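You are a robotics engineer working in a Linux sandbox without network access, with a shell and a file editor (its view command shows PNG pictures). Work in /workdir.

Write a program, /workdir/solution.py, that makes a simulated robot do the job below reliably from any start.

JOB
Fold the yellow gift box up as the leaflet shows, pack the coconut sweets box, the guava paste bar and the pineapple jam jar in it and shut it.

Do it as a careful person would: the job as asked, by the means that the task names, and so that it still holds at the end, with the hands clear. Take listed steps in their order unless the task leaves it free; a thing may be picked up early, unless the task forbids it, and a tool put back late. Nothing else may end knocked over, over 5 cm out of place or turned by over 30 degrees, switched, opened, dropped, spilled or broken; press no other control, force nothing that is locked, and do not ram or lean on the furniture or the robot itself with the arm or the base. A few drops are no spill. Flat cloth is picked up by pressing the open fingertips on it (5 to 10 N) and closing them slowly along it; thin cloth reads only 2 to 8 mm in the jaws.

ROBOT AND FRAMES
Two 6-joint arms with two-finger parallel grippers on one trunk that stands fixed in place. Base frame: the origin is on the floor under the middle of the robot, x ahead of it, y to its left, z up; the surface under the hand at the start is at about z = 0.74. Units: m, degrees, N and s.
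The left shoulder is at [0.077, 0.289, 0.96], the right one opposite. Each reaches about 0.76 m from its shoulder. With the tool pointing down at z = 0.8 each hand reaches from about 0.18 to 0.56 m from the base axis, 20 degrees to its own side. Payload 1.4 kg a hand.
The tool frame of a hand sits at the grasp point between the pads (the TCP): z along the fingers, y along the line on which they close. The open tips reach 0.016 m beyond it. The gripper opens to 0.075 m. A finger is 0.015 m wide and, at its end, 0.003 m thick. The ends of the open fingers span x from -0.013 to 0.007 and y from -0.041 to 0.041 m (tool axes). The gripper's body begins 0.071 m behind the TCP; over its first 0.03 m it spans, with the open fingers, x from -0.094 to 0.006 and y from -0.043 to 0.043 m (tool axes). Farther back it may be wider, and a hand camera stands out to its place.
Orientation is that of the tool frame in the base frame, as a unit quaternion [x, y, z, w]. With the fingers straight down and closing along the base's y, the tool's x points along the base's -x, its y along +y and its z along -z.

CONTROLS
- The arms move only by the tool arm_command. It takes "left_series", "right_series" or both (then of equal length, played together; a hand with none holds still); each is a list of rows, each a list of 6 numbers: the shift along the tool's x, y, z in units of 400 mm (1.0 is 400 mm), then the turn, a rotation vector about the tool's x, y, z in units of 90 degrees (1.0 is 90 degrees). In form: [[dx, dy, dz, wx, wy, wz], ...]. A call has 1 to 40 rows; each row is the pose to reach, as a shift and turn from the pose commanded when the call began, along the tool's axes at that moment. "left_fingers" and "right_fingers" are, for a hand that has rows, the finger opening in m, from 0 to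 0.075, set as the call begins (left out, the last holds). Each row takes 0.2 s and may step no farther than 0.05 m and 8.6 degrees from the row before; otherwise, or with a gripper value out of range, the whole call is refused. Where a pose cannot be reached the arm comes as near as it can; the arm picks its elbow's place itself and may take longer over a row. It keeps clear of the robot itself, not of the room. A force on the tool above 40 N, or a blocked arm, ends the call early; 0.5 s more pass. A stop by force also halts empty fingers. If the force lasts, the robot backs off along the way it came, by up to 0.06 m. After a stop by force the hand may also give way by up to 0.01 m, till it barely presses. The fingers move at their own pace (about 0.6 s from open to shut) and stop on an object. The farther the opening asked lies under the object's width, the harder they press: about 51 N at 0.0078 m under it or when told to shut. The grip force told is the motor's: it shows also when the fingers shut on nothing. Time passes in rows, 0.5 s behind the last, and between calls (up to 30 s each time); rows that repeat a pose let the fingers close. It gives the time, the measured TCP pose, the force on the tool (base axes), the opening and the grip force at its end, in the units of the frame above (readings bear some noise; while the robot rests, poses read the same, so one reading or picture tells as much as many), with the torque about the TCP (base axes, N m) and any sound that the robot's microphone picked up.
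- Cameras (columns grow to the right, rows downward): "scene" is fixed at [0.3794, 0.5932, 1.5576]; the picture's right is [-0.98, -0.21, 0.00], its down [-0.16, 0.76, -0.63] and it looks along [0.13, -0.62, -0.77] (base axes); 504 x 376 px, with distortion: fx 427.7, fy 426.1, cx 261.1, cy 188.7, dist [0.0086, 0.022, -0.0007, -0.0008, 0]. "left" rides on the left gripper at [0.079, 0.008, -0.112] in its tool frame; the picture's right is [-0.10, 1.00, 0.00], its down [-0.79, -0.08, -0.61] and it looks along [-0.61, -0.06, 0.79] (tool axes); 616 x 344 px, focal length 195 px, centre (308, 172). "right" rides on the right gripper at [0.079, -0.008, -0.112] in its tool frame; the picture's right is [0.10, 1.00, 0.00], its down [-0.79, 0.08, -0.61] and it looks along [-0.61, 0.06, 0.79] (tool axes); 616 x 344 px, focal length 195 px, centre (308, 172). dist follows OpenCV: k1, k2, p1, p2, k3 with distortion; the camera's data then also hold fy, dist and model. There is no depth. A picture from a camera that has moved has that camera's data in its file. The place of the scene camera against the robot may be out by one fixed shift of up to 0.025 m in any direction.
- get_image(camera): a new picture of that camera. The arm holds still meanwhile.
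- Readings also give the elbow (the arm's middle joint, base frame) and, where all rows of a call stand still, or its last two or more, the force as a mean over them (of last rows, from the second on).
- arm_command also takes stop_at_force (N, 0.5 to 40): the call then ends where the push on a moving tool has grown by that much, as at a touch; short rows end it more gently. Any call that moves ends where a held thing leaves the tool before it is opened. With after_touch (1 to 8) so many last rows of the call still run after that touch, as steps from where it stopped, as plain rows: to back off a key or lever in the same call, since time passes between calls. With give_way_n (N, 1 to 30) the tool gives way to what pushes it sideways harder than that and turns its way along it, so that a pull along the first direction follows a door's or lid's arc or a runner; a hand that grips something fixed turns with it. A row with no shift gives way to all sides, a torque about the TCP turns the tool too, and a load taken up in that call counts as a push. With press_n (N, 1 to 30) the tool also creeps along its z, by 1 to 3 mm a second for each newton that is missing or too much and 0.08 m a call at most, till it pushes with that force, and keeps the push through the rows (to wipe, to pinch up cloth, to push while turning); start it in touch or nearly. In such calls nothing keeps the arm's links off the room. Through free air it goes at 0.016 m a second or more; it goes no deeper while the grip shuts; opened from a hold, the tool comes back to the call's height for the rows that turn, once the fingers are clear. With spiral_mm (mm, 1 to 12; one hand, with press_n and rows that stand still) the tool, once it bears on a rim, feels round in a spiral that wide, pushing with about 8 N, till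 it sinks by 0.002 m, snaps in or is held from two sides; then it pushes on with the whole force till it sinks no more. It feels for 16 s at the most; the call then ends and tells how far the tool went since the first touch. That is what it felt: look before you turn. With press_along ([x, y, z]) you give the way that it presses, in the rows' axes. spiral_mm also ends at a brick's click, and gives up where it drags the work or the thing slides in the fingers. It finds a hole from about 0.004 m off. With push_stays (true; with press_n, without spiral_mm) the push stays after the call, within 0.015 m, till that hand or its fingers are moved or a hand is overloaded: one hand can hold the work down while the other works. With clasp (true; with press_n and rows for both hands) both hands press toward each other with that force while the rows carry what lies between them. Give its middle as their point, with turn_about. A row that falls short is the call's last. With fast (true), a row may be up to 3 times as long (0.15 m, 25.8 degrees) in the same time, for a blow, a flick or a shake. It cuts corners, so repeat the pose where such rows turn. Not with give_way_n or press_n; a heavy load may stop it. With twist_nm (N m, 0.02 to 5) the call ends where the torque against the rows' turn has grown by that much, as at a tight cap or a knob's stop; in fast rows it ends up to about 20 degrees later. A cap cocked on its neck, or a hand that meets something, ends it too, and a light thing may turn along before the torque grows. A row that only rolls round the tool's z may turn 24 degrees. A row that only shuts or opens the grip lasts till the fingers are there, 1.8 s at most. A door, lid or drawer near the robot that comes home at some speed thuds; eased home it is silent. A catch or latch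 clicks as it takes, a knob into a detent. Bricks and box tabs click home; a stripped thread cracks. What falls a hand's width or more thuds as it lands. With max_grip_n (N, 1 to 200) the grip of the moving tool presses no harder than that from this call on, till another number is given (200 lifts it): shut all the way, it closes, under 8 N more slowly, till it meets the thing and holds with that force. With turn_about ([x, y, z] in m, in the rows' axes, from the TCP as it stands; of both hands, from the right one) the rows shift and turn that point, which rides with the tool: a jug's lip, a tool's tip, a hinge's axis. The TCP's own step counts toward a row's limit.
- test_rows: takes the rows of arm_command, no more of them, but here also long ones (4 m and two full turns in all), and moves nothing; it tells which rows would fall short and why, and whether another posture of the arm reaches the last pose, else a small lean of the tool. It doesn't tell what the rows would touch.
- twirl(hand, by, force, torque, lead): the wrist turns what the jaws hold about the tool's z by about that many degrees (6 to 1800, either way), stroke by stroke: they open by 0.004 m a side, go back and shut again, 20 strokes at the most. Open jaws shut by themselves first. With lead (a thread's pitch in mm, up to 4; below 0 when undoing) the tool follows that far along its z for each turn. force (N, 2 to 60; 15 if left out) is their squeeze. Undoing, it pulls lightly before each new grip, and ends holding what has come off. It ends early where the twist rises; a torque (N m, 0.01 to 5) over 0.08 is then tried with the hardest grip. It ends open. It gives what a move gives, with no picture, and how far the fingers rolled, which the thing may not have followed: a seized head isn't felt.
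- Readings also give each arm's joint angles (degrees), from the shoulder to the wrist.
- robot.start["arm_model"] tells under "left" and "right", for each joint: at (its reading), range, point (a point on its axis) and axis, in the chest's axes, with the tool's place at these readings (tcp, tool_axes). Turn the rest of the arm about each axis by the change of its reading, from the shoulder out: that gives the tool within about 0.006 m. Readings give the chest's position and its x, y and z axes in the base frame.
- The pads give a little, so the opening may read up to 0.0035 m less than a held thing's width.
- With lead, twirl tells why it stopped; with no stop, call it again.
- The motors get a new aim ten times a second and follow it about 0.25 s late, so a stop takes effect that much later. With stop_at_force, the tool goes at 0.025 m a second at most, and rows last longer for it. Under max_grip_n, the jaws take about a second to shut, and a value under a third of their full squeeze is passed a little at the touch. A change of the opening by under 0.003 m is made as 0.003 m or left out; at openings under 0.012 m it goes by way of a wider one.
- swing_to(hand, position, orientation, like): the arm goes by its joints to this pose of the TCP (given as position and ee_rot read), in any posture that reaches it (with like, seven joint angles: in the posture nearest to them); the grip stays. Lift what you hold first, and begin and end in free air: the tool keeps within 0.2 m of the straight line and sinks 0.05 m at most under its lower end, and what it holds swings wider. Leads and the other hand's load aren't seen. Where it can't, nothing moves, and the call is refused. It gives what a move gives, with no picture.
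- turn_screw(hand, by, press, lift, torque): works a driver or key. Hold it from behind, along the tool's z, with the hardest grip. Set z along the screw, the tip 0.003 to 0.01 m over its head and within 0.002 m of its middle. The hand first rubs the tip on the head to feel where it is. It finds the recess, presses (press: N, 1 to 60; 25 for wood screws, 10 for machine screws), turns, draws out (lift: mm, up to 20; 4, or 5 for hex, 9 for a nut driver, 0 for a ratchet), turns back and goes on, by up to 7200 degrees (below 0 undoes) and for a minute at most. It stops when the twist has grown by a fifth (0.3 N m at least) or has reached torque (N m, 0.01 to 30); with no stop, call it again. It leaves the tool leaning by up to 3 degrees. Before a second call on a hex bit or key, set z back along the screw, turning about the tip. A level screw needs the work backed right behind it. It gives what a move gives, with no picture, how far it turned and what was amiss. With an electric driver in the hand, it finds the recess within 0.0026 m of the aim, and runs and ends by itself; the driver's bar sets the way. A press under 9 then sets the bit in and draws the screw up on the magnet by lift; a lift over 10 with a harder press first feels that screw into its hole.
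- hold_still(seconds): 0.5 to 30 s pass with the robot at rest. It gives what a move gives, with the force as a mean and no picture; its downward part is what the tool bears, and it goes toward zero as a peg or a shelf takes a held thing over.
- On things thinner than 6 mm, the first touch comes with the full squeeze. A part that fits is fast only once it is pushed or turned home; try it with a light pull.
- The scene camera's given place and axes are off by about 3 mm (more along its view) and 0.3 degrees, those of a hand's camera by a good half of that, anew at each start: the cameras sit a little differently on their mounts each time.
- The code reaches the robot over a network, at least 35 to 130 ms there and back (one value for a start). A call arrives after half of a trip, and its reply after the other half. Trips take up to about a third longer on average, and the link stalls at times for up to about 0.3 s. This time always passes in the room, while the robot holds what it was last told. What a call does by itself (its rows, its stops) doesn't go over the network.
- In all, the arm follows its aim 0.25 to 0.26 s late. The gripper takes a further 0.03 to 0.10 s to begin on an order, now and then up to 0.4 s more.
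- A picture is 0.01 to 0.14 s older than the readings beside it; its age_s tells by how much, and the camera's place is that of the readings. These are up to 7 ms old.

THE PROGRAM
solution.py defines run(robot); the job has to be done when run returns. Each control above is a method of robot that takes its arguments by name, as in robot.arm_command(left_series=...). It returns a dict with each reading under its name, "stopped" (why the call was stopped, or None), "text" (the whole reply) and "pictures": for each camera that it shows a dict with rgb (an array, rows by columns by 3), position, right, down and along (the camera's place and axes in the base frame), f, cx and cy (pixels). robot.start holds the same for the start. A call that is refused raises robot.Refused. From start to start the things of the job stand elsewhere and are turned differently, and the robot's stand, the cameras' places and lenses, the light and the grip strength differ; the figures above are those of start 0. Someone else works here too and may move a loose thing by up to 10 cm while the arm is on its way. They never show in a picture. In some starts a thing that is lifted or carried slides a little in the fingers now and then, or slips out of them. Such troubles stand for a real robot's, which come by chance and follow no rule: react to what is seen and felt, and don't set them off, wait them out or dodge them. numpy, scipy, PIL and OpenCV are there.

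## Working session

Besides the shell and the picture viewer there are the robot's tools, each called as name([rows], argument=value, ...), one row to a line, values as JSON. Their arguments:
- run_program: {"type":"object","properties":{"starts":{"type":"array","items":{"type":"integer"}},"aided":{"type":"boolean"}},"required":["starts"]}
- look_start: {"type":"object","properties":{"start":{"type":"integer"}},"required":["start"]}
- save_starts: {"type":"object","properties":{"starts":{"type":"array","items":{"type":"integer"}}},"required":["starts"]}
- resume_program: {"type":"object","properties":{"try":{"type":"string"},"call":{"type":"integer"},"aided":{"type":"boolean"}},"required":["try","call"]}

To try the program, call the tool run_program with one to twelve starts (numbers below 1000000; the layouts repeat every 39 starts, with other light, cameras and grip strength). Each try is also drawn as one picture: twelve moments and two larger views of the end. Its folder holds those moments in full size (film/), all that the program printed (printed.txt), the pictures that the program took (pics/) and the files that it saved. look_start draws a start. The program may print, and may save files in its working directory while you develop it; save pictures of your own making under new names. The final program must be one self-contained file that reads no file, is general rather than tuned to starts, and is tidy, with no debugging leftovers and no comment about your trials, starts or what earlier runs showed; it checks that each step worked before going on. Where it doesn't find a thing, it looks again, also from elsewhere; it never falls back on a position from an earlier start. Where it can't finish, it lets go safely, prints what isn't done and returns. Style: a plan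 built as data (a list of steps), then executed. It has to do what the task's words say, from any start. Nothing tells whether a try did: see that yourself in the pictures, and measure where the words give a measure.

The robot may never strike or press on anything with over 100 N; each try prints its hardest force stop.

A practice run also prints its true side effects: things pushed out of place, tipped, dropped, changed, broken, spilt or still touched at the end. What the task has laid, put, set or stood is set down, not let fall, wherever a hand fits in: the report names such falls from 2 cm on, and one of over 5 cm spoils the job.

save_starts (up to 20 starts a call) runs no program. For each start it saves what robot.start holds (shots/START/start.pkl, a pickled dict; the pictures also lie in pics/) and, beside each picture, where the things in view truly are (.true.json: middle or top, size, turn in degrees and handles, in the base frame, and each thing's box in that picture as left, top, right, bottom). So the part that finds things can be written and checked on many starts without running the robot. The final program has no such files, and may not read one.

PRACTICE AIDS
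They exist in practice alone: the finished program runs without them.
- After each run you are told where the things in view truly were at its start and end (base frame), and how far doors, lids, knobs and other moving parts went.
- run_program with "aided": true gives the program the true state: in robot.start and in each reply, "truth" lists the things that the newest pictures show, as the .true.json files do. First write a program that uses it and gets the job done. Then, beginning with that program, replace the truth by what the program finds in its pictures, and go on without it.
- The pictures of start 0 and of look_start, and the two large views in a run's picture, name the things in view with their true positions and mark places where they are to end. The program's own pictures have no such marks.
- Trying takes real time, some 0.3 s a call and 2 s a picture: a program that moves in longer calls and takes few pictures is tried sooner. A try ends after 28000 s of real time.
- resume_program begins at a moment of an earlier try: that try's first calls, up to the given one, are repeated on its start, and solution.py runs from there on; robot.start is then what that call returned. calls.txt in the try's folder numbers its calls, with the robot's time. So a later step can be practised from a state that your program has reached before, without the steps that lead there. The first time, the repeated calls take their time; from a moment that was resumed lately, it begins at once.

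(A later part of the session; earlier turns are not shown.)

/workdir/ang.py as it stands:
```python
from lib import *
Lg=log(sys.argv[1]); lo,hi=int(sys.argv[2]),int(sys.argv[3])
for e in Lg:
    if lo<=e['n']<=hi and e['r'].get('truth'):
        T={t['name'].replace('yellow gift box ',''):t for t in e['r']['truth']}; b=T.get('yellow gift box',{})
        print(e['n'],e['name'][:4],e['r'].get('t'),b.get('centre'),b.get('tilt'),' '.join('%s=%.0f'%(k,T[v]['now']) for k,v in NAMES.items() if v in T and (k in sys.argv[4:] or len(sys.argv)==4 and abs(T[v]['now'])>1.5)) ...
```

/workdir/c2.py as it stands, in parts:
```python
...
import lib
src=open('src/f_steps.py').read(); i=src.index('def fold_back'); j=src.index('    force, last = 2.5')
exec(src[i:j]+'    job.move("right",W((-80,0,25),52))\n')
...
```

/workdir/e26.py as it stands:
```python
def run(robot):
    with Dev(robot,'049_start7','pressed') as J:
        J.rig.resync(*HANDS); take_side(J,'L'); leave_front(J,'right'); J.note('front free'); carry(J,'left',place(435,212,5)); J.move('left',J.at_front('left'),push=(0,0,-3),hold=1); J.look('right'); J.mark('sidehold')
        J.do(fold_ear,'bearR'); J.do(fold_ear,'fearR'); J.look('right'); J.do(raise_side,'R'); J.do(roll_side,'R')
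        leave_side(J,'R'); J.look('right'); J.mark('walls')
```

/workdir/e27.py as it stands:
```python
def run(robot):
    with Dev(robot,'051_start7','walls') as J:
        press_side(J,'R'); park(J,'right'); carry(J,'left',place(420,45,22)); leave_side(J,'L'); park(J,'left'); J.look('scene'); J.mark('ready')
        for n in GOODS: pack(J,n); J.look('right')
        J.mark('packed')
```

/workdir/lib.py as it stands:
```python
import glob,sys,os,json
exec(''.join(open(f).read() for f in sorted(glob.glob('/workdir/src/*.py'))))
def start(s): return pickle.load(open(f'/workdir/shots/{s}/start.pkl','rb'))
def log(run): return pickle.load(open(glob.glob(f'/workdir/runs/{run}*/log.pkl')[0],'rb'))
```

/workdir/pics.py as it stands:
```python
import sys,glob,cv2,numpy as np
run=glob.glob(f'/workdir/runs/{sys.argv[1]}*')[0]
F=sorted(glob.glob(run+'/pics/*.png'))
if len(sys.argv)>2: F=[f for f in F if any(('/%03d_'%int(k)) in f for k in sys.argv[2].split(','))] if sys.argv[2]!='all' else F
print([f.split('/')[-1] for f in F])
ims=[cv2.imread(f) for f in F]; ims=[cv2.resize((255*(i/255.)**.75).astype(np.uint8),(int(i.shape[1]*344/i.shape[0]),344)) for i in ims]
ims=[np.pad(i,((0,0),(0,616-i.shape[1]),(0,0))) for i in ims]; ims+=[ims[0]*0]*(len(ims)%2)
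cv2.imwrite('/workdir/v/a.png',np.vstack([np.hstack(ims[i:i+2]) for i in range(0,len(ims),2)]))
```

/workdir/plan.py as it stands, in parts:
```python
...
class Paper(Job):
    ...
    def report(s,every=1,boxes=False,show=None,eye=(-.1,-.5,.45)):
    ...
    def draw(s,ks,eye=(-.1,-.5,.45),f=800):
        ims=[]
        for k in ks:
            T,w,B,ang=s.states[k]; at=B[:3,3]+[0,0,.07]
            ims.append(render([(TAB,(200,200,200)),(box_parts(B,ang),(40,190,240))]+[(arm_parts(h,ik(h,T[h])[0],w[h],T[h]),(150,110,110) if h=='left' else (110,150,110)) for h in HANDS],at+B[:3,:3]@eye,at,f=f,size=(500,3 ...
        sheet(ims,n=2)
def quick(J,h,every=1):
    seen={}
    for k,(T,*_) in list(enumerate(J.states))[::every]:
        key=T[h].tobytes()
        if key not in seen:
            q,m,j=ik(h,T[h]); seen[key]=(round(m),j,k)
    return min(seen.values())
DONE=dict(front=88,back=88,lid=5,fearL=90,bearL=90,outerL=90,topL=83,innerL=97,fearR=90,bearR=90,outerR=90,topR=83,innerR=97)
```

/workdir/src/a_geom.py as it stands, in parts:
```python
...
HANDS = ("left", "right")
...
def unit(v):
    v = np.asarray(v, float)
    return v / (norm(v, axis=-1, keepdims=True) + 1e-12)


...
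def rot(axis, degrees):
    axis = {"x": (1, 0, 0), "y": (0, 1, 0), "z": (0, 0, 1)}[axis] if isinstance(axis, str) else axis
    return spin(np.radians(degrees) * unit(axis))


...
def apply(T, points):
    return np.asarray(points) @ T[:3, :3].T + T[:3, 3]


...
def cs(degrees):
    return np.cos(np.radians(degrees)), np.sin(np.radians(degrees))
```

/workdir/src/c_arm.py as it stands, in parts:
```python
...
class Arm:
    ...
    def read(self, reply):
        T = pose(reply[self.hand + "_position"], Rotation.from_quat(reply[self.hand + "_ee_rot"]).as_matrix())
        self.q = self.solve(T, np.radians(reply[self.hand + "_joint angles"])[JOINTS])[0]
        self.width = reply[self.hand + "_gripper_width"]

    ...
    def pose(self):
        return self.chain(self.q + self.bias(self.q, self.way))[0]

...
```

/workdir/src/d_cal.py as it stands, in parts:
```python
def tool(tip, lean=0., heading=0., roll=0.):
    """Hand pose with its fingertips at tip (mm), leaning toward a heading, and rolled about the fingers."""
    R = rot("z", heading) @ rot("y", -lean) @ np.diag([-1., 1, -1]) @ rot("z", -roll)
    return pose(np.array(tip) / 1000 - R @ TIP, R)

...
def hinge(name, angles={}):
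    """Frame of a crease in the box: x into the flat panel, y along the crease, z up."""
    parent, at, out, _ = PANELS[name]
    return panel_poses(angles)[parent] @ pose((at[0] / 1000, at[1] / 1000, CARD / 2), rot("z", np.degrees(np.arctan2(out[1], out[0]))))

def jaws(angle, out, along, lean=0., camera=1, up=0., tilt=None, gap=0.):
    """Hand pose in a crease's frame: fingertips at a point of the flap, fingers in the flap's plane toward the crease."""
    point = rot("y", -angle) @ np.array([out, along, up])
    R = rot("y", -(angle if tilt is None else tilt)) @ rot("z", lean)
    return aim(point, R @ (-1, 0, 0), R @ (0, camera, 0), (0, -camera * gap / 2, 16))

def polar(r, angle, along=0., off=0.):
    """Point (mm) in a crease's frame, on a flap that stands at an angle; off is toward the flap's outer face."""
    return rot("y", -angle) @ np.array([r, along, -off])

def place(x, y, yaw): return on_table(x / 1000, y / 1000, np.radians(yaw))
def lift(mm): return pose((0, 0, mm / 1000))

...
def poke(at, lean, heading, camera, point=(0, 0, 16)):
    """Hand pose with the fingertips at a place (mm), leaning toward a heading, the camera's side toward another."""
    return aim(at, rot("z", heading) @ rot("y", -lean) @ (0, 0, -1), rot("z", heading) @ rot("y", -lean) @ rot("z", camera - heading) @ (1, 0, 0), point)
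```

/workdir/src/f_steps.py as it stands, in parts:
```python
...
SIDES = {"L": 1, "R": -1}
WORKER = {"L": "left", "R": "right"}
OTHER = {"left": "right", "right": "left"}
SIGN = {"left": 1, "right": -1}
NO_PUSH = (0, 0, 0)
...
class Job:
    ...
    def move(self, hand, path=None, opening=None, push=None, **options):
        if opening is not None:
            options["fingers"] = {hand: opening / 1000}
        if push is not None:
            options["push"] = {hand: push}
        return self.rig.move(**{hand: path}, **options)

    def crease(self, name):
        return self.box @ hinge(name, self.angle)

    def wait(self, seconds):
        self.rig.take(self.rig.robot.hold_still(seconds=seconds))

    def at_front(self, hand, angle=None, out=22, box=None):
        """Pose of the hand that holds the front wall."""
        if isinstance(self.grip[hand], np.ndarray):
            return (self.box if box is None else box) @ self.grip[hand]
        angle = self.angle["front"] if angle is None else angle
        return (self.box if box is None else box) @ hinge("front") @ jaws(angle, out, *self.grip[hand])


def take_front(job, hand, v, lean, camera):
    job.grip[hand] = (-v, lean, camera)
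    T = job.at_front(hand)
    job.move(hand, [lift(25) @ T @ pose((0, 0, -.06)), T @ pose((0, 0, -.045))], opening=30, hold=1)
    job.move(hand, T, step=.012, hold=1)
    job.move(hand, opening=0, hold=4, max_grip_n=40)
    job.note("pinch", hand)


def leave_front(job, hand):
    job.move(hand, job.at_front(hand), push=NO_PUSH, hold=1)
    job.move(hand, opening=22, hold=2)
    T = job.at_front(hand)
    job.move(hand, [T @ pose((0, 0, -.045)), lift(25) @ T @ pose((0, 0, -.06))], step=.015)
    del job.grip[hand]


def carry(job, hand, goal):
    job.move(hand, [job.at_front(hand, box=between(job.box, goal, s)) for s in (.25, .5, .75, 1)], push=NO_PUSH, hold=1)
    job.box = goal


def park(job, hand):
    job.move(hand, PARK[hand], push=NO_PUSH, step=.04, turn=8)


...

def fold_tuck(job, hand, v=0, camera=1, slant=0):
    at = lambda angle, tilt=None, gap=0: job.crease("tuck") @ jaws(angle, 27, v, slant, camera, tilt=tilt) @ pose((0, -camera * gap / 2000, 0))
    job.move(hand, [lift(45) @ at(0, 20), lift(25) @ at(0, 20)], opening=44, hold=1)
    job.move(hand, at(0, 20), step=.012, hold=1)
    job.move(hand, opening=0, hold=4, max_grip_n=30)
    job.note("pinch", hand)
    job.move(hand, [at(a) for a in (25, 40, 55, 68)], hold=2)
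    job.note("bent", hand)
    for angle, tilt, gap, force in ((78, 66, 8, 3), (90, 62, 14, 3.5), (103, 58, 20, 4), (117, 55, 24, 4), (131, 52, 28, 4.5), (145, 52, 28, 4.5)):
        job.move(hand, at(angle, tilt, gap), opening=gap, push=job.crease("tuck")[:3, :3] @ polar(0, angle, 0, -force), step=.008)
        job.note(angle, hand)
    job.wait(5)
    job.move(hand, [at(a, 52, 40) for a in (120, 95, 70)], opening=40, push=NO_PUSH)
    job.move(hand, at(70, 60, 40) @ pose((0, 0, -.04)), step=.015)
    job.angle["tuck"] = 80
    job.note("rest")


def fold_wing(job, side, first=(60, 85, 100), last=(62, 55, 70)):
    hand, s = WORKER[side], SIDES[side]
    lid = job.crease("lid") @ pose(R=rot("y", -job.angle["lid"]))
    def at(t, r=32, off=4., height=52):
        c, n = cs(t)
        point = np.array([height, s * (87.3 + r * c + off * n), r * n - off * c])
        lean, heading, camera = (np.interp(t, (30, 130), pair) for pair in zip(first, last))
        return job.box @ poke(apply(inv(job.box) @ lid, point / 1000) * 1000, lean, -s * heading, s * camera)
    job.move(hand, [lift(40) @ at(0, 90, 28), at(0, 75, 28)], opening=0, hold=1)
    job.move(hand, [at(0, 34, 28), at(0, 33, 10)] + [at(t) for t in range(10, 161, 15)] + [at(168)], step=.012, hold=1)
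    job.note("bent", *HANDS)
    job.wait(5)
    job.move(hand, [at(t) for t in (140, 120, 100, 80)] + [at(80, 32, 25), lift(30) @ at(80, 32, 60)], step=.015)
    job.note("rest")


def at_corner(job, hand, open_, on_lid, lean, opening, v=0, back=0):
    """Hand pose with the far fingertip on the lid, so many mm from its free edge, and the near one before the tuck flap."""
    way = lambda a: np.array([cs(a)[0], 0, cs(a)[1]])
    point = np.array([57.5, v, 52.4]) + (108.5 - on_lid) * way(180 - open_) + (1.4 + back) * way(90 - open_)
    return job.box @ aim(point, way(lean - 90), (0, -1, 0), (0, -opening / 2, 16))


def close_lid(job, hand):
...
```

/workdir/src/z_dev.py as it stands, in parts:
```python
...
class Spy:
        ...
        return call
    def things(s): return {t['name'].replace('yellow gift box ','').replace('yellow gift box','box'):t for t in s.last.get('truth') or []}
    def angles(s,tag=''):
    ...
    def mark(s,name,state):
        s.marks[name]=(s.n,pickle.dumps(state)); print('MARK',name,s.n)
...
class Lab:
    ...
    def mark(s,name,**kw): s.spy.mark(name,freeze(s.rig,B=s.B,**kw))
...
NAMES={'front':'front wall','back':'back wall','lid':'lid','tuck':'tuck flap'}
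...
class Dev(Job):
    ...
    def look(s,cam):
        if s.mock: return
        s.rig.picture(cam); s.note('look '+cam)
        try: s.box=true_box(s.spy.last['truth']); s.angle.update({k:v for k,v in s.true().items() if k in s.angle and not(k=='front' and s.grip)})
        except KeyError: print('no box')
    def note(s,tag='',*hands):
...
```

View /workdir/runs/052_start7/film.png

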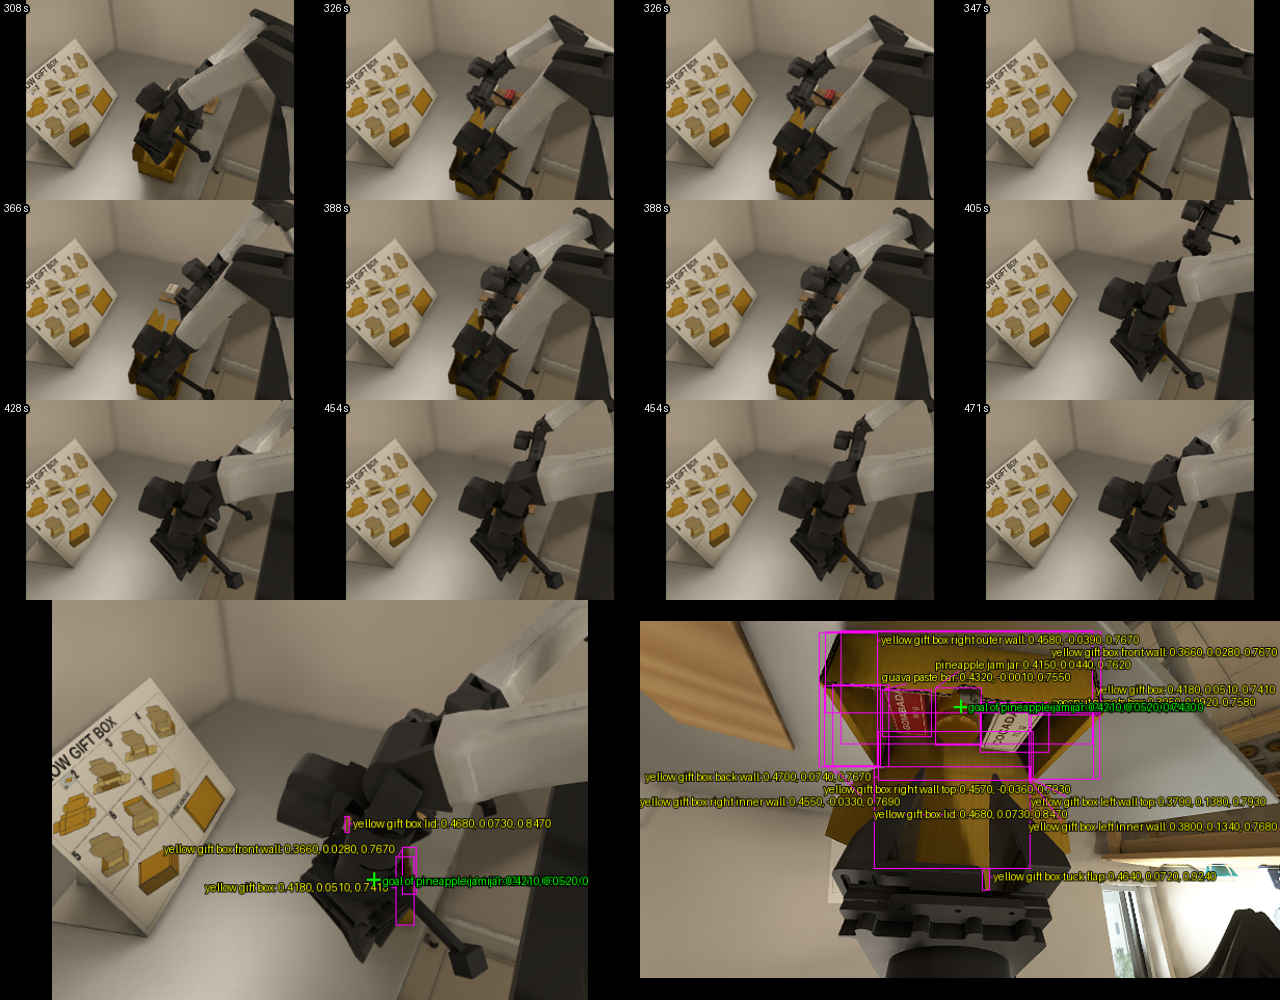

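```bash
cd /workdir && cat runs/052_start7/printed.txt | head -8; python3 ang.py 052_start7 196 208 outerR topR innerR topL innerL front back; python3 pics.py 052_start7
```

```text
190 6 r(-10,-97,55)e(2,-3,3)w0 box+0,+0,+0 front=88 fearL=90 outerL=90 topL=83 innerL=97 fearR=90 bearR=90 outerR=90 topR=80 innerR=99 wingR=5
191 12 r(-10,-97,54)e(2,-3,2)w0 box+0,+0,+0 front=88 fearL=90 outerL=90 topL=83 innerL=97 fearR=90 bearR=90 outerR=90 topR=80 innerR=99 wingR=5
199 look scene box-2,+0,-1 fearL=90 outerL=90 topL=83 innerL=96 fearR=90 outerR=90 topR=80 innerR=99 wingR=5
MARK ready 199
coconut sweets box [ 0.08  0.54 -0.84]
202 grip r(78,-277,25)e(0,1,-2)w44 box+0,+0,+0 fearL=90 outerL=90 topL=83 innerL=96 fearR=90 bearR=90 outerR=90 topR=80 innerR=99 wingR=5
203 over r(-8,50,74)e(-6,-1,-6)w44 box+0,+6,+3 front=88 back=88 lid=4 fearL=90 outerL=90 topL=83 innerL=96 fearR=90 topR=80 innerR=99
  ! 204 stopped in row 8 (right hand): the held thing left the tool; the commanded pose is now the []
196 arm_ 401.2 [0.417, 0.044, 0.741] 0 front=88 back=88 topL=83 innerL=96 topR=80 innerR=99
197 arm_ 402.9 [0.417, 0.044, 0.741] 0 front=88 back=88 topL=83 innerL=96 topR=80 innerR=99
198 arm_ 405.0 [0.417, 0.044, 0.741] 0 topL=83 innerL=96 outerR=90 topR=80 innerR=99
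199 get_ None [0.417, 0.044, 0.741] 0 topL=83 innerL=96 outerR=90 topR=80 innerR=99
200 arm_ 409.7 [0.417, 0.044, 0.741] 0 topL=83 innerL=96 outerR=90 topR=80 innerR=99
201 arm_ 411.4 [0.417, 0.044, 0.741] 0 topL=83 innerL=96 outerR=90 topR=80 innerR=99
202 arm_ 415.4 [0.417, 0.044, 0.741] 0 topL=83 innerL=96 outerR=90 topR=80 innerR=99
203 arm_ 421.1 [0.418, 0.051, 0.741] 0 front=88 back=88 topL=83 innerL=96 topR=80 innerR=99
204 arm_ 423.9 [0.418, 0.051, 0.741] 0 front=88 back=88 topL=83 innerL=96 outerR=90 topR=80 innerR=99
205 swin 424.8 [0.418, 0.051, 0.741] 0 front=89 back=89 topL=83 innerL=96 outerR=90 topR=80 innerR=99
206 arm_ 426.1 [0.418, 0.051, 0.741] 0 front=89 back=89 topL=83 innerL=96 outerR=90 topR=80 innerR=99
207 arm_ 427.9 [0.418, 0.051, 0.741] 0 front=89 back=89 topL=83 innerL=96 topR=80 innerR=99
208 get_ None [0.418, 0.051, 0.741] 0 front=89 back=89 topL=83 innerL=96 topR=80 innerR=99
['232_right.png', '245_scene.png', '255_right.png', '263_right.png', '272_right.png']
```

```bash
cd /workdir && cat > d1.py <<'E'
from lib import *
for run,lo,hi in (('049_start7',138,146),('051_start7',178,187),('052_start7',188,192),('052_start7',202,209)):
  for e in log(run):
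    if lo<=e['n']<=hi and e['r'].get('truth'):
        T={t['name'].replace('yellow gift box ',''):t for t in e['r']['truth']}
        print(e['n'],e['name'][:4],e['r'].get('t'),e['r'].get('heard') or e['r'].get('sound') or '',' '.join('%s=%.1f'%(k,T[v]['now']) for k,v in NAMES.items() if v in T and k[:4] not in('wing','tuck')))
  print()
print([k for k in e['r']])
E
python3 d1.py; grep -n click runs/0{49,50,51,52}*/printed.txt
```

```text
138 arm_ 297.5  front=86.8 back=86.1 fearL=89.3 bearL=89.9 outerL=88.2 topL=97.8 innerL=36.3 fearR=-0.9 bearR=-8.6 outerR=0.9 topR=0.9 innerR=0.6
139 arm_ 298.8  front=86.9 back=86.1 fearL=89.4 bearL=89.4 outerL=88.7 topL=98.3 innerL=56.8 fearR=-0.9 bearR=-8.6 outerR=0.9 topR=0.9 innerR=0.6
140 arm_ 300.0  front=86.9 back=86.1 fearL=89.4 bearL=89.4 outerL=88.8 topL=98.3 innerL=60.6 fearR=-0.9 bearR=-8.6 outerR=0.9 topR=0.9 innerR=0.6
141 arm_ 302.7  front=86.8 back=86.1 fearL=89.4 bearL=89.4 outerL=88.8 topL=97.8 innerL=61.4 fearR=-0.9 bearR=-8.6 outerR=0.9 topR=0.9 innerR=0.6
142 arm_ 304.3 click, click front=86.8 back=86.3 fearL=89.5 bearL=89.4 outerL=89.6 topL=81.5 innerL=99.0 fearR=-0.9 bearR=-8.6 outerR=0.9 topR=0.9 innerR=0.6
143 arm_ 305.6  front=87.4 back=86.9 fearL=89.5 bearL=89.5 outerL=89.6 topL=81.5 innerL=99.0 fearR=-0.9 bearR=-8.6 outerR=0.9 topR=0.9 innerR=0.6
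144 arm_ 307.0  front=87.4 back=87.5 fearL=89.5 bearL=89.5 outerL=89.5 topL=81.7 innerL=97.4 fearR=-0.9 bearR=-8.6 outerR=0.9 topR=0.9 innerR=0.6
145 arm_ 308.5  front=87.4 lid=5.2 fearL=89.5 bearL=89.5 outerL=89.5 topL=81.7 innerL=97.4 fearR=-0.9 bearR=-8.6 outerR=0.9 topR=0.9 innerR=0.6
146 get_ None  front=87.4 lid=5.2 fearL=89.5 bearL=89.5 outerL=89.5 topL=81.7 innerL=97.4 fearR=-0.9 bearR=-8.6 outerR=0.9 topR=0.9 innerR=0.6

178 arm_ 373.4  fearL=89.6 bearL=89.6 outerL=90.1 topL=83.3 innerL=97.3 fearR=90.0 bearR=90.0 outerR=90.5 topR=99.1 innerR=12.1
179 arm_ 374.5  front=88.0 fearL=89.6 bearL=89.6 outerL=90.1 topL=83.3 innerL=97.3 fearR=90.0 bearR=90.0 outerR=90.5 topR=99.5 innerR=27.1
180 arm_ 375.5  front=88.0 fearL=89.6 bearL=89.6 outerL=90.1 topL=83.3 innerL=97.3 fearR=89.9 bearR=89.9 outerR=90.4 topR=99.3 innerR=47.0
181 arm_ 376.8  front=88.0 fearL=89.6 bearL=89.6 outerL=90.1 topL=83.3 innerL=97.3 fearR=89.6 bearR=89.6 outerR=90.1 topR=99.2 innerR=55.2
182 arm_ 378.8  front=88.0 fearL=89.6 bearL=89.6 outerL=90.1 topL=83.3 innerL=97.3 fearR=89.5 bearR=89.5 outerR=89.6 topR=98.3 innerR=59.6
183 arm_ 380.5  front=88.0 fearL=89.7 bearL=89.7 outerL=90.2 topL=83.3 innerL=97.2 fearR=89.6 bearR=89.6 outerR=90.0 topR=73.6 innerR=106.7
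184 arm_ 381.8  front=88.0 fearL=89.7 bearL=89.7 outerL=90.2 topL=83.3 innerL=97.2 fearR=89.5 bearR=89.5 outerR=89.9 topR=73.6 innerR=106.7
185 arm_ 383.4  front=88.0 fearL=89.7 bearL=89.7 outerL=90.2 topL=83.3 innerL=97.2 fearR=89.5 bearR=89.5 outerR=89.6 topR=77.5 innerR=101.5
186 arm_ 385.1  fearL=89.7 bearL=89.7 outerL=90.2 topL=83.3 innerL=97.2 fearR=89.5 bearR=89.5 outerR=89.5 topR=78.3 innerR=100.7
187 get_ None  front=88.1 fearL=89.7 outerL=90.2 topL=83.3 innerL=97.2 fearR=89.5 bearR=89.5 outerR=89.5 topR=78.3 innerR=100.7

188 arm_ 387.9  front=88.1 fearL=89.7 outerL=90.2 topL=83.3 innerL=97.2 fearR=89.5 bearR=89.5 outerR=89.5 topR=79.0 innerR=100.1
189 arm_ 389.6  front=88.1 fearL=89.7 outerL=90.2 topL=83.3 innerL=97.2 fearR=89.5 bearR=89.5 outerR=89.5 topR=79.2 innerR=99.8
190 arm_ 390.8  front=88.1 fearL=89.7 outerL=90.2 topL=83.3 innerL=97.2 fearR=89.5 bearR=89.5 outerR=89.5 topR=80.1 innerR=99.0
191 arm_ 392.1  front=88.1 fearL=89.7 outerL=90.3 topL=83.3 innerL=97.2 fearR=89.5 bearR=89.5 outerR=89.5 topR=80.1 innerR=98.9
192 arm_ 393.6  front=88.1 fearL=89.7 outerL=90.3 topL=83.3 innerL=97.2 fearR=89.5 bearR=89.5 outerR=89.5 topR=80.2 innerR=98.8

202 arm_ 415.4  fearL=89.5 outerL=89.5 topL=83.2 innerL=95.9 fearR=89.5 bearR=89.5 outerR=89.5 topR=80.4 innerR=98.7
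203 arm_ 421.1  front=88.1 back=87.6 lid=3.5 fearL=89.5 outerL=89.5 topL=83.2 innerL=95.9 fearR=89.5 topR=80.4 innerR=98.7
204 arm_ 423.9  front=88.1 back=87.6 lid=3.5 fearL=89.5 outerL=89.5 topL=83.2 innerL=95.9 fearR=89.5 outerR=89.5 topR=80.4 innerR=98.6
205 swin 424.8 click, click front=89.0 back=89.0 lid=3.5 fearL=89.5 outerL=89.5 topL=83.3 innerL=95.8 fearR=89.5 outerR=89.5 topR=80.5 innerR=98.6
206 arm_ 426.1  front=89.1 back=89.0 lid=3.5 fearL=89.5 outerL=89.5 topL=83.3 innerL=95.8 fearR=89.5 outerR=89.5 topR=80.5 innerR=98.6
207 arm_ 427.9  front=89.1 back=89.0 lid=3.5 fearL=89.5 outerL=89.5 topL=83.3 innerL=95.8 fearR=89.5 topR=80.5 innerR=98.6
208 get_ None  front=89.1 back=89.0 lid=3.5 fearL=89.5 outerL=89.5 topL=83.3 innerL=95.8 fearR=89.5 topR=80.5 innerR=98.6
209 arm_ 432.4  front=89.1 outerL=89.5 topL=83.3 innerL=95.8 fearR=89.5 bearR=89.5 outerR=89.5 topR=80.5 innerR=98.6

['stopped', 'taken', 'truth', 'pictures']
runs/049_start7/printed.txt:20:  ! 142  ['heard: click, click']
runs/052_start7/printed.txt:9:  ! 205  ['heard: click, click']
```

```bash
cd /workdir
cat chk.py | head -60; cat > d2.py <<'E'
from plan import *
for name,f,holder,B in (('tuck',lambda J:fold_tuck(J,'left'),'right',place(420,40,0)),('wingL',lambda J:fold_wing(J,'L'),'right',place(420,40,0)),('wingR',lambda J:fold_wing(J,'R'),'left',place(420,40,0)),('close',lambda J:close_lid(J,'left'),None,place(420,40,0))):
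    g={holder:(-SIGN[holder]*58,SIGN[holder]*-30,-SIGN[holder])} if holder else {}
    J=Paper(B,dict(DONE,tuck=0 if name=='tuck' else 80),g); J.mark=lambda *a:0
    f(J); print(name,len(J.states),J.report(boxes=name!='close'))
E
python3 d2.py
```

```text
from geo import *
BODY=[(Part('trunk',boxpts((-.1,.160),(-.42,.42),(.3,.87)),.3),np.eye(4))]
BOARD=[(Part('goods',boxpts((.36,.65),(-.33,-.10),(.74,.79)),.05),np.eye(4))]
def BP(x,y,yaw): return on_table(x/1000,y/1000,np.radians(yaw))
def margin(h,Ts):
    r=[ik(h,T) for T in Ts]; k=int(np.argmin([x[1] for x in r])); return round(r[k][1]),'J%d@%d'%(r[k][2],k)
def lowest(parts): return min(apply(U,p.V)[:,2].min() if p.name!='finger' else 9 for p,U in parts)
def bodyx(parts):
    V=np.concatenate([apply(U,p.P) for p,U in parts]); return V[V[:,2]<.88,0].min(initial=1)
def rate(L=None,R=None,wl=0.,wr=0.,B=None,ang=None,show=None,eye=None):
    P={};s=''
    for h,T,w in (('left',L,wl),('right',R,wr)):
        if T is None: continue
        q,m,j=ik(h,T); P[h]=arm_parts(h,q,w,T); s+='%s m%d J%d low%d bx%d '%(h[0],m,j,(lowest(P[h])-.74)*1000,bodyx(P[h])*1000)
        if ang is not None:
            d=dist([p for p in P[h] if p[0].name!='finger'],box_parts(B,ang),far=.03); s+=('[%d %s-%s] '%(d[0]*1000,d[1],d[2]) if d[1] else '')
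    if len(P)==2:
        d=dist(P['left'],P['right'],far=.04); s+=('ARMS %d %s-%s'%(d[0]*1000,d[1],d[2]) if d[1] else '')
    if show is not None:
        at=B[:3,3]+[0,0,.08]
        show.append(render([(TAB,(200,200,200)),(box_parts(B,ang or {}),(40,190,240))]+[(P[h],(150,110,110) if h=='left' else (110,150,110)) for h in P],at+np.array(eye or (.7,.3,.5)),at,f=620,size=(420,330)))
    return s
def sheet(ims,name='v/a.png',n=3):
    ims=ims+[ims[0]*0]*(-len(ims)%n); cv2.imwrite(name,np.vstack([np.hstack(ims[i:i+n]) for i in range(0,len(ims),n)]))
_G=pickle.load(open('/workdir/goods.pkl','rb'))
GOODS=[(Part(n,np.concatenate([v for k,v in _G if (k=='sweets board')==(n=='board')]),.02),np.eye(4)) for n in ('board','goods')]
def free(h,Ts,w=0):
    m=[];bx=[];g=[];lo=[]
    for T in Ts:
        q,mm,j=ik(h,T); m.append((round(mm),j))
        if q is None: return (-99,0),0,0,0
        P=arm_parts(h,q,w,T); bx.append(bodyx(P)); g.append(dist(P,GOODS,far=.04)[0]); lo.append(lowest(P)-.74)
    return min(m),round(min(bx)*1000),round(min(g)*1000),round(min(lo)*1000)
tuck 17 L(19, 'J4@0') R(61, 'J3@0') arms(-29, 'finger', 'j5', 2) bx315 goods34 wall-317 low80 box(20, 'r', 'j5', 'tuck', 0)
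wingL 22 L(23, 'J4@0') R(61, 'J3@0') arms(40,) bx315 goods34 wall-317 low80 box(12, 'l', 'body', 'tuck', 15)
wingR 22 L(51, 'J3@0') R(29, 'J5@0') arms(40,) bx315 goods32 wall-329 low80 box(12, 'r', 'body', 'tuck', 15)
close 15 L(-12, 'J6@12') R(35, 'J4@0') arms(40,) bx285 goods40 wall-330 low86
```

```bash
cd /workdir && cat > d2.py <<'E'
from plan import *
B=place(420,40,0); holder='right'
g={holder:(-SIGN[holder]*58,SIGN[holder]*-30,-SIGN[holder])}
J=Paper(B,dict(DONE,tuck=0),g); J.mark=lambda *a:0
fold_tuck(J,'left'); J.draw([2,6,9,12],eye=(-.25,.6,.35),f=520)
E
python3 d2.py
```

```text
(no output)
```

View /workdir/v/a.png

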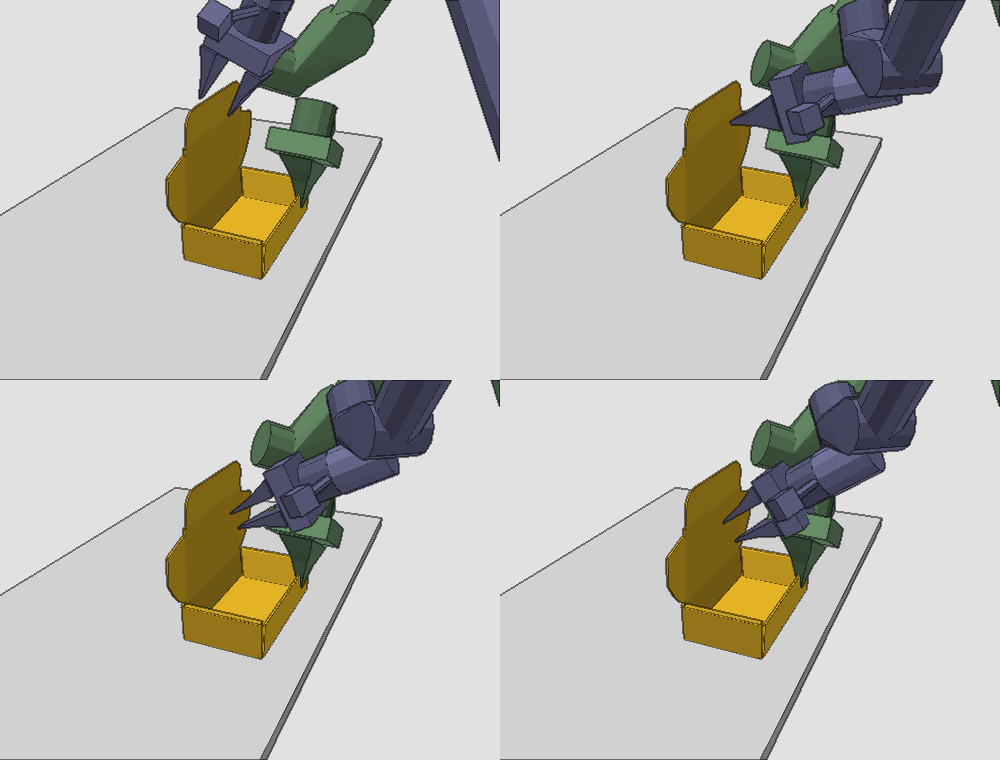

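```bash
cd /workdir && cat > d2.py <<'E'
from plan import *
for B in ((418,51,24),(420,40,10),(420,40,0),(420,40,-10)):
  for h in HANDS:
    out=[]
    for cam in (1,-1):
      for v in (-30,0,30):
        for sl in (-15,0,15):
            J=Paper(place(*B),dict(DONE,tuck=0)); fold_tuck(J,h,v,cam,sl); out.append((quick(J,h),cam,v,sl))
    print(B,h,sorted(out)[::-1][:4])
E
python3 d2.py
```

```text
(418, 51, 24) left [((31, 5, 6), 1, 30, 15), ((31, 5, 6), 1, 0, 15), ((29, 4, 0), 1, -30, 15), ((14, 4, 0), 1, 30, 0)]
(418, 51, 24) right [((27, 4, 0), -1, -30, -15), ((25, 4, 0), -1, 0, -15), ((21, 6, 0), 1, -30, -15), ((21, 4, 0), -1, 30, -15)]
(420, 40, 10) left [((35, 4, 0), 1, 0, 15), ((35, 3, 16), 1, 30, 15), ((31, 4, 0), 1, -30, 15), ((19, 4, 0), 1, 30, 0)]
(420, 40, 10) right [((31, 4, 0), -1, -30, -15), ((27, 4, 0), -1, 0, -15), ((22, 4, 0), -1, 30, -15), ((11, 4, 0), -1, -30, 0)]
(420, 40, 0) left [((34, 3, 16), 1, 0, 15), ((33, 4, 0), 1, -30, 15), ((28, 3, 16), 1, 30, 15), ((24, 4, 0), 1, 30, 0)]
(420, 40, 0) right [((31, 4, 0), -1, -30, -15), ((26, 4, 0), -1, 0, -15), ((16, 3, 0), -1, 30, -15), ((2, 4, 0), -1, -30, 0)]
(420, 40, -10) left [((33, 3, 16), 1, -30, 15), ((28, 3, 16), 1, 0, 15), ((27, 4, 0), 1, 30, 0), ((24, 4, 0), 1, 0, 0)]
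(420, 40, -10) right [((30, 4, 0), -1, -30, -15), ((24, 4, 0), -1, 0, -15), ((-13, 6, 3), 1, -30, -15), ((-15, 6, 0), 1, 0, -15)]
```

```bash
cd /workdir && python3 - <<'E'
s=open('src/f_steps.py').read()
a=s.index('def fold_tuck'); b=s.index('def fold_wing')
s=s[:a]+'''def fold_tuck(job, hand="left", v=0, camera=1, slant=15, most=140):
    at = lambda angle, tilt=None, gap=0: job.crease("tuck") @ jaws(angle, 27, v, slant, camera, tilt=tilt) @ pose((0, -camera * gap / 2000, 0))
    job.move(hand, [lift(45) @ at(0, 20), lift(25) @ at(0, 20)], opening=44, hold=1)
    job.look(hand)
    job.move(hand, at(0, 20), step=.012, hold=1)
    job.move(hand, opening=0, hold=4, max_grip_n=30)
    job.note("pinch", hand)
    job.move(hand, [at(a) for a in (25, 40, 55, 68)], hold=2, push=(0, 0, -4))
    job.note("bent", hand)
    hinge_ = job.crease("lid")[:3, 3]
    for angle, tilt, gap, force in ((78, 66, 8, 4), (90, 62, 14, 4.5), (103, 58, 20, 5), (117, 55, 24, 5.5), (131, 52, 28, 6), (145, 52, 28, 7)):
        if angle > most:
            break
        toward = unit(hinge_ - apply(job.crease("tuck"), polar(27, angle, 0) / 1000))
        job.move(hand, at(angle, tilt, gap), opening=gap, push=force * toward, step=.008)
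        job.note(angle, hand)
    job.wait(5)
    job.move(hand, [at(a, 52, 40) for a in (120, 95, 70)], opening=40, push=NO_PUSH)
    job.move(hand, at(70, 60, 40) @ pose((0, 0, -.04)), step=.015)
    job.angle["tuck"] = 80
    job.note("rest")


'''+s[b:]
s=s.replace('''def take_front(job, hand, v, lean, camera):
    job.grip[hand] = (-v, lean, camera)
    T = job.at_front(hand)
    job.move(hand, [lift(25) @ T @ pose((0, 0, -.06)), T @ pose((0, 0, -.045))], opening=30, hold=1)''','''def hold_tray(job, hand, goal):
    s = SIGN[hand]
    job.grip[hand] = hinge("front") @ jaws(89, 31, -s * 58, s * -30, -s)
    T = job.at_front(hand)
    job.move(hand, [lift(25) @ T @ pose((0, 0, -.06)), T @ pose((0, 0, -.04))], opening=22, hold=2)
    job.move(hand, T, step=.012, hold=1)
    job.move(hand, opening=0, hold=4, max_grip_n=40)
    job.note("pinch", hand)
    carry(job, hand, goal)
    job.move(hand, job.at_front(hand), push=(0, 0, -8), hold=1)


def take_front(job, hand, v, lean, camera):
    job.grip[hand] = (-v, lean, camera)
    T = job.at_front(hand)
    job.move(hand, [lift(25) @ T @ pose((0, 0, -.06)), T @ pose((0, 0, -.045))], opening=30, hold=1)''')
open('src/f_steps.py','w').write(s)
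E
cat > e28.py <<'E'
def run(robot):
    with Dev(robot,'052_start7','packed') as J:
        J.angle.update(front=89,back=89,lid=4)
        hold_tray(J,'right',place(420,40,0)); J.look('right'); J.mark('heldR')
        fold_wing(J,'L'); J.look('left'); park(J,'left'); leave_front(J,'right'); park(J,'right'); J.mark('wingL')
        hold_tray(J,'left',place(420,40,0)); J.look('left'); J.mark('heldL')
        fold_wing(J,'R'); J.look('right'); park(J,'right'); leave_front(J,'left'); J.move('left',tool((330,90,1000),30,-30)); J.mark('wingR')
        fold_tuck(J); J.look('left'); J.mark('tuck')
E
./t e28.py
```

```text
resume 052_start7 224
dry ok
```

resume_program(try="052_start7", call=224, aided=true)

```text
start 7: the program ran to its end; ended at 581 s after 46 calls; force stops 0; side effects: none; picture: runs/053_start7/film.png
truly, at the start (base frame, m): yellow gift box middle [0.481, 0.098, 0.741], turned -84.0 degrees; coconut sweets box middle [0.59, -0.188, 0.765], turned -86.0 degrees; yellow gift box inside top [0.485, 0.099, 0.743], turned -84.0 degrees; guava paste bar middle [0.505, -0.188, 0.762], turned -86.0 degrees; pineapple jam jar middle [0.423, -0.189, 0.769], turned -89.0 degrees; yellow gift box front wall middle [0.399, 0.09, 0.741], turned to 0.0 degrees (shut 90.0, open 0.0); yellow gift box left front ear middle [0.389, 0.209, 0.741], turned to -0.0 degrees (shut 90.0, open 0.0); yellow gift box right front ear middle [0.412, -0.029, 0.741], turned to -0.0 degrees (shut 90.0, open 0.0); yellow gift box left outer wall middle [0.469, 0.222, 0.741], turned to -0.0 degrees (shut 90.0, open 0.0); yellow gift box left wall top middle [0.466, 0.25, 0.741], turned to 0.0 degrees (shut 90.0, open 0.0); sweets board middle [0.505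, -0.188, 0.745], turned -89.0 degrees; yellow gift box left inner wall middle [0.463, 0.278, 0.741], turned to 0.0 degrees (shut 90.0, open 0.0); yellow gift box right inner wall middle [0.498, -0.082, 0.741], turned to 0.0 degrees (shut 90.0, open 0.0); yellow gift box right outer wall middle [0.493, -0.025, 0.741], turned to -0.0 degrees (shut 90.0, open 0.0); yellow gift box right wall top middle [0.496, -0.054, 0.741], turned to 0.0 degrees (shut 90.0, open 0.0); yellow gift box back wall middle [0.563, 0.106, 0.741], turned to -0.0 degrees (shut 90.0, open 0.0)
truly, at the end (base frame, m): yellow gift box middle [0.465, 0.049, 0.741], turned -92.0 degrees; coconut sweets box middle [0.455, 0.095, 0.758], turned 175.0 degrees; yellow gift box inside top [0.469, 0.049, 0.743], turned -92.0 degrees; guava paste bar middle [0.447, -0.007, 0.755], turned 179.0 degrees; pineapple jam jar middle [0.448, 0.042, 0.762], turned 179.0 degrees; yellow gift box tuck flap middle [0.46, 0.049, 0.909], turned to 14.3 degrees (shut 90.0, open 0.0); yellow gift box front wall middle [0.408, 0.051, 0.767], turned to 89.4 degrees (shut 90.0, open 0.0); yellow gift box lid middle [0.497, 0.048, 0.842], turned to 23.3 degrees (shut 90.0, open 0.0); yellow gift box left wall top middle [0.468, 0.144, 0.793], turned to 86.8 degrees (shut 90.0, open 0.0); yellow gift box left front ear middle [0.436, 0.145, 0.766], turned to 89.5 degrees (shut 90.0, open 0.0); yellow gift box left lid wing middle [0.499, 0.153, 0.843], turned to 4.1 degrees (shut 90.0, open 0.0); yellow gift box left inner wall middle [0.468, 0.14, 0.768], turned to 92.4 degrees (shut 90.0, open 0.0); yellow gift box left outer wall middle [0.468, 0.147, 0.767], turned to 89.5 degrees (shut 90.0, open 0.0); yellow gift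 box right wall top middle [0.462, -0.046, 0.793], turned to 88.0 degrees (shut 90.0, open 0.0); yellow gift box right lid wing middle [0.491, -0.057, 0.843], turned to 5.6 degrees (shut 90.0, open 0.0); yellow gift box right inner wall middle [0.462, -0.043, 0.768], turned to 91.2 degrees (shut 90.0, open 0.0)
truly, parts that move: yellow gift box front wall turns from 90 (shut) to 0 (open) degrees: 0 at the start, 0 to 89.5 on the way, 89.4 at the end; yellow gift box left front ear turns from 90 (shut) to 0 (open) degrees: -0 at the start, -0 to 89.8 on the way, 89.5 at the end; yellow gift box right front ear turns from 90 (shut) to 0 (open) degrees: -0 at the start, -0 to 89.5 on the way, 89.5 at the end; yellow gift box left outer wall turns from 90 (shut) to 0 (open) degrees: -0 at the start, -0 to 90.3 on the way, 89.5 at the end; yellow gift box left wall top turns from 90 (shut) to 0 (open) degrees: 0 at the start, 0 to 86.8 on the way, 86.8 at the end; yellow gift box left inner wall turns from 90 (shut) to 0 (open) degrees: 0 at the start, 0 to 97.2 on the way, 92.4 at the end; yellow gift box right inner wall turns from 90 (shut) to 0 (open) degrees: 0 at the start, 0 to 100.7 on the way, 91.2 at the end; yellow gift box right outer wall turns from 90 (shut) to 0 (open) degrees: -0 at the start, -0 to 89.5 on the way, 89.4 at the end
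32 bent l(68,75,126)e(24,18,22)w0 r(-56,-67,30)e(-1,-9,-3)w3 box+7,-11,-4 front=89 back=92 lid=21 bearL=90 outerL=90 topL=83 innerL=96 wingL=8 outerR=90 topR=80 innerR=99 wingR=6
234 rest box+5,-10,-3 front=89 back=91 lid=11 fearL=90 bearL=90 outerL=90 topL=83 innerL=96 wingL=7 outerR=90 topR=81 innerR=98 wingR=5
235 look left box+5,-10,-3 front=89 back=91 lid=11 bearL=90 outerL=90 topL=83 innerL=96 wingL=7 outerR=90 topR=81 innerR=98 wingR=5
MARK wingL 240
243 pinch l(-59,59,30)e(-2,1,-2)w3 box+0,+0,+0 front=89 back=91 lid=11 bearL=90 outerL=90 topL=83 innerL=96 wingL=7 outerR=90 topR=81 innerR=98
246 look left box-1,-3,-1 front=89 back=91 lid=11 bearL=90 outerL=90 topL=83 innerL=96 wingL=7 outerR=90 topR=81 innerR=98
MARK heldL 246
248 bent l(-57,71,30)e(-1,10,-2)w3 r(52,-69,116)e(17,-12,15)w0 box+7,+16,+4 front=90 lid=31 bearL=90 outerL=90 topL=83 innerL=96 wingL=5 outerR=89 topR=88 innerR=91 wingR=11
250 rest box+4,+15,+3 front=89 back=91 lid=14 bearL=90 outerL=90 topL=83 innerL=96 wingL=5 outerR=89 topR=88 innerR=91 wingR=8
251 look right box+4,+15,+3 front=89 back=91 lid=14 outerL=90 topL=83 innerL=96 wingL=5 outerR=89 topR=88 innerR=91 wingR=8
MARK wingR 256
258 look left box+0,+0,+0 front=89 back=91 lid=14 outerL=90 topL=83 innerL=96 wingL=5 topR=88 innerR=91 wingR=8
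260 pinch l(18,-1,176)e(-4,-1,-8)w2 box+16,+0,-2 z2 t1 front=89 back=91 lid=21 tuck=11 outerL=90 topL=83 innerL=96 wingL=5 topR=88 innerR=91 wingR=8
261 bent l(-6,-1,137)e(-7,-1,-24)w2 box+39,-3,-4 z1 t1 front=89 lid=42 tuck=35 outerL=89 topL=86 innerL=94 fearR=90 topR=88 innerR=91 wingR=4
262 78 l(0,-1,144)e(0,-1,-9)w8 box+40,-3,-4 front=89 back=92 lid=41 tuck=24 outerL=89 topL=86 innerL=93 wingL=2 fearR=90 topR=88 wingR=5
263 90 l(0,0,141)e(-1,0,-3)w14 box+40,-3,-4 front=89 back=92 lid=41 tuck=22 outerL=90 topL=86 innerL=93 wingL=2 fearR=90 topR=88 wingR=5
264 103 l(1,1,136)e(0,1,0)w20 box+40,-3,-4 front=89 back=92 lid=41 tuck=21 outerL=90 topL=86 innerL=93 wingL=2 fearR=90 topR=88 wingR=5
265 117 l(4,2,124)e(0,2,-4)w24 box+41,-3,-4 front=89 back=92 lid=44 tuck=21 outerL=89 topL=86 innerL=93 fearR=90 topR=88 wingR=3
266 131 l(7,2,118)e(0,2,-5)w28 box+42,-3,-4 front=89 back=92 lid=45 tuck=20 outerL=89 topL=87 innerL=92 fearR=90 topR=88
269 rest box+41,-3,-4 front=89 lid=23 tuck=14 outerL=90 topL=87 innerL=92 wingL=4 fearR=90 topR=88 innerR=91 wingR=6
270 look left box+41,-3,-4 front=89 lid=23 tuck=14 fearL=90 outerL=90 topL=87 innerL=92 wingL=4 topR=88 innerR=91 wingR=6
MARK tuck 270
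```

```bash
cd /workdir
python3 - <<'E'
s=open('src/f_steps.py').read()
a=s.index('def fold_wing'); b=s.index('def at_corner')
s=s[:a]+'''def at_lid(job, hand, v=35, slant=20, depth=-8):
    s = SIGN[hand]
    return hinge("tuck", job.angle) @ jaws(0, depth, s * v, s * slant, s)


def hold_lid(job, hand, goal):
    job.grip[hand] = at_lid(job, hand)
    T = job.at_front(hand)
    job.move(hand, [lift(20) @ T @ pose((0, 0, -.08)), T @ pose((0, 0, -.075))], opening=50, hold=2)
    job.move(hand, T, step=.015, hold=1)
    job.move(hand, opening=0, hold=4, max_grip_n=50)
    job.note("pinch", hand)
    carry(job, hand, goal)
    job.move(hand, job.at_front(hand), push=job.crease("tuck")[:3, 0] * -8, hold=1)


def leave_lid(job, hand):
    T = job.at_front(hand)
    job.move(hand, T, push=NO_PUSH, hold=1)
    job.move(hand, opening=40, hold=2)
    job.move(hand, [T @ pose((0, 0, -.075)), lift(20) @ T @ pose((0, 0, -.08))], step=.015)
    del job.grip[hand]


def fold_wing(job, side, first=(60, 85, 100), last=(62, 55, 70), most=155):
    hand, s = WORKER[side], SIDES[side]
    lid = job.crease("lid") @ pose(R=rot("y", -job.angle["lid"]))
    def at(t, r=30, off=4., height=62):
        c, n = cs(t)
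        point = np.array([height, s * (87.3 + r * c + off * n), r * n - off * c])
        lean, heading, camera = (np.interp(t, (30, 130), pair) for pair in zip(first, last))
        return job.box @ poke(apply(inv(job.box) @ lid, point / 1000) * 1000, lean, -s * heading, s * camera)
    job.move(hand, [lift(30) @ at(0, 90, 0), at(0, 75, 28)], opening=0, hold=1)
    job.move(hand, [at(0, 32, 28), at(0, 31, 10)], step=.012, hold=1)
    for part in np.array_split(np.linspace(10, most, 12), 4):
        c, n = cs(part[-1])
        job.move(hand, [at(t) for t in part], step=.012, push=lid[:3, :3] @ (0, -s * n, c) * (1.5 + part[-1] / 80))
        job.note(int(part[-1]), *HANDS)
    job.wait(5)
    job.move(hand, [at(t) for t in (135, 115, 95, 75)] + [at(75, 30, 25), lift(30) @ at(75, 30, 60)], step=.015, push=NO_PUSH)
    job.note("rest")


'''+s[b:]
open('src/f_steps.py','w').write(s)
E
cat > d2.py <<'E'
from plan import *
for B in ((420,45,22),(410,40,10),(400,40,0),(400,20,-10),(400,20,-20)):
  for side in 'LR':
    h=OTHER[WORKER[side]]
    J=Paper(place(*B),dict(DONE,tuck=0)); hold_lid(J,h,place(*B)); a=quick(J,h); J.states=[]
    fold_wing(J,side); print(B,side,a,J.report(boxes=True,every=2))
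E
python3 d2.py
```

```text
(420, 45, 22) L (-99, 0, 0) L(19, 'J3@12') R(-99, 'J0@0') arms(30, 'body', 'body', 12) bx312 goods40 wall-106 low92 box(13, 'r', 'body', 'tuck', 0)
(420, 45, 22) R (18, 4, 0) L(38, 'J4@0') R(-99, 'J0@0') arms(30, 'body', 'body', 12) bx398 goods40 wall-326 low92 box(13, 'l', 'body', 'tuck', 0)
(410, 40, 10) L (-99, 0, 0) L(22, 'J3@12') R(16, 'J4@0') arms(30, 'body', 'body', 12) bx328 goods40 wall-316 low92 box(13, 'r', 'body', 'tuck', 0)
(410, 40, 10) R (13, 4, 0) L(34, 'J4@0') R(25, 'J4@0') arms(30, 'body', 'body', 12) bx367 goods40 wall-329 low92 box(13, 'l', 'body', 'tuck', 0)
(400, 40, 0) L (2, 4, 0) L(25, 'J3@16') R(26, 'J4@0') arms(30, 'body', 'body', 12) bx339 goods40 wall-316 low92 box(13, 'r', 'body', 'tuck', 0)
(400, 40, 0) R (9, 4, 0) L(30, 'J4@0') R(29, 'J5@0') arms(30, 'body', 'body', 12) bx339 goods40 wall-329 low92 box(13, 'l', 'body', 'tuck', 0)
(400, 20, -10) L (12, 4, 0) L(12, 'J4@0') R(33, 'J4@0') arms(30, 'body', 'body', 12) bx357 goods40 wall-318 low92 box(13, 'r', 'body', 'tuck', 0)
(400, 20, -10) R (0, 4, 0) L(24, 'J4@0') R(26, 'J3@12') arms(30, 'body', 'body', 12) bx318 goods40 wall-338 low92 box(13, 'l', 'body', 'tuck', 0)
(400, 20, -20) L (18, 4, 0) L(-22, 'J4@0') R(37, 'J4@0') arms(30, 'body', 'body', 12) bx376 goods40 wall-318 low92 box(13, 'r', 'body', 'tuck', 0)
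(400, 20, -20) R (-99, 0, 0) L(18, 'J4@0') R(21, 'J3@20') arms(30, 'body', 'body', 12) bx297 goods40 wall-331 low92 box(13, 'l', 'body', 'tuck', 0)
```

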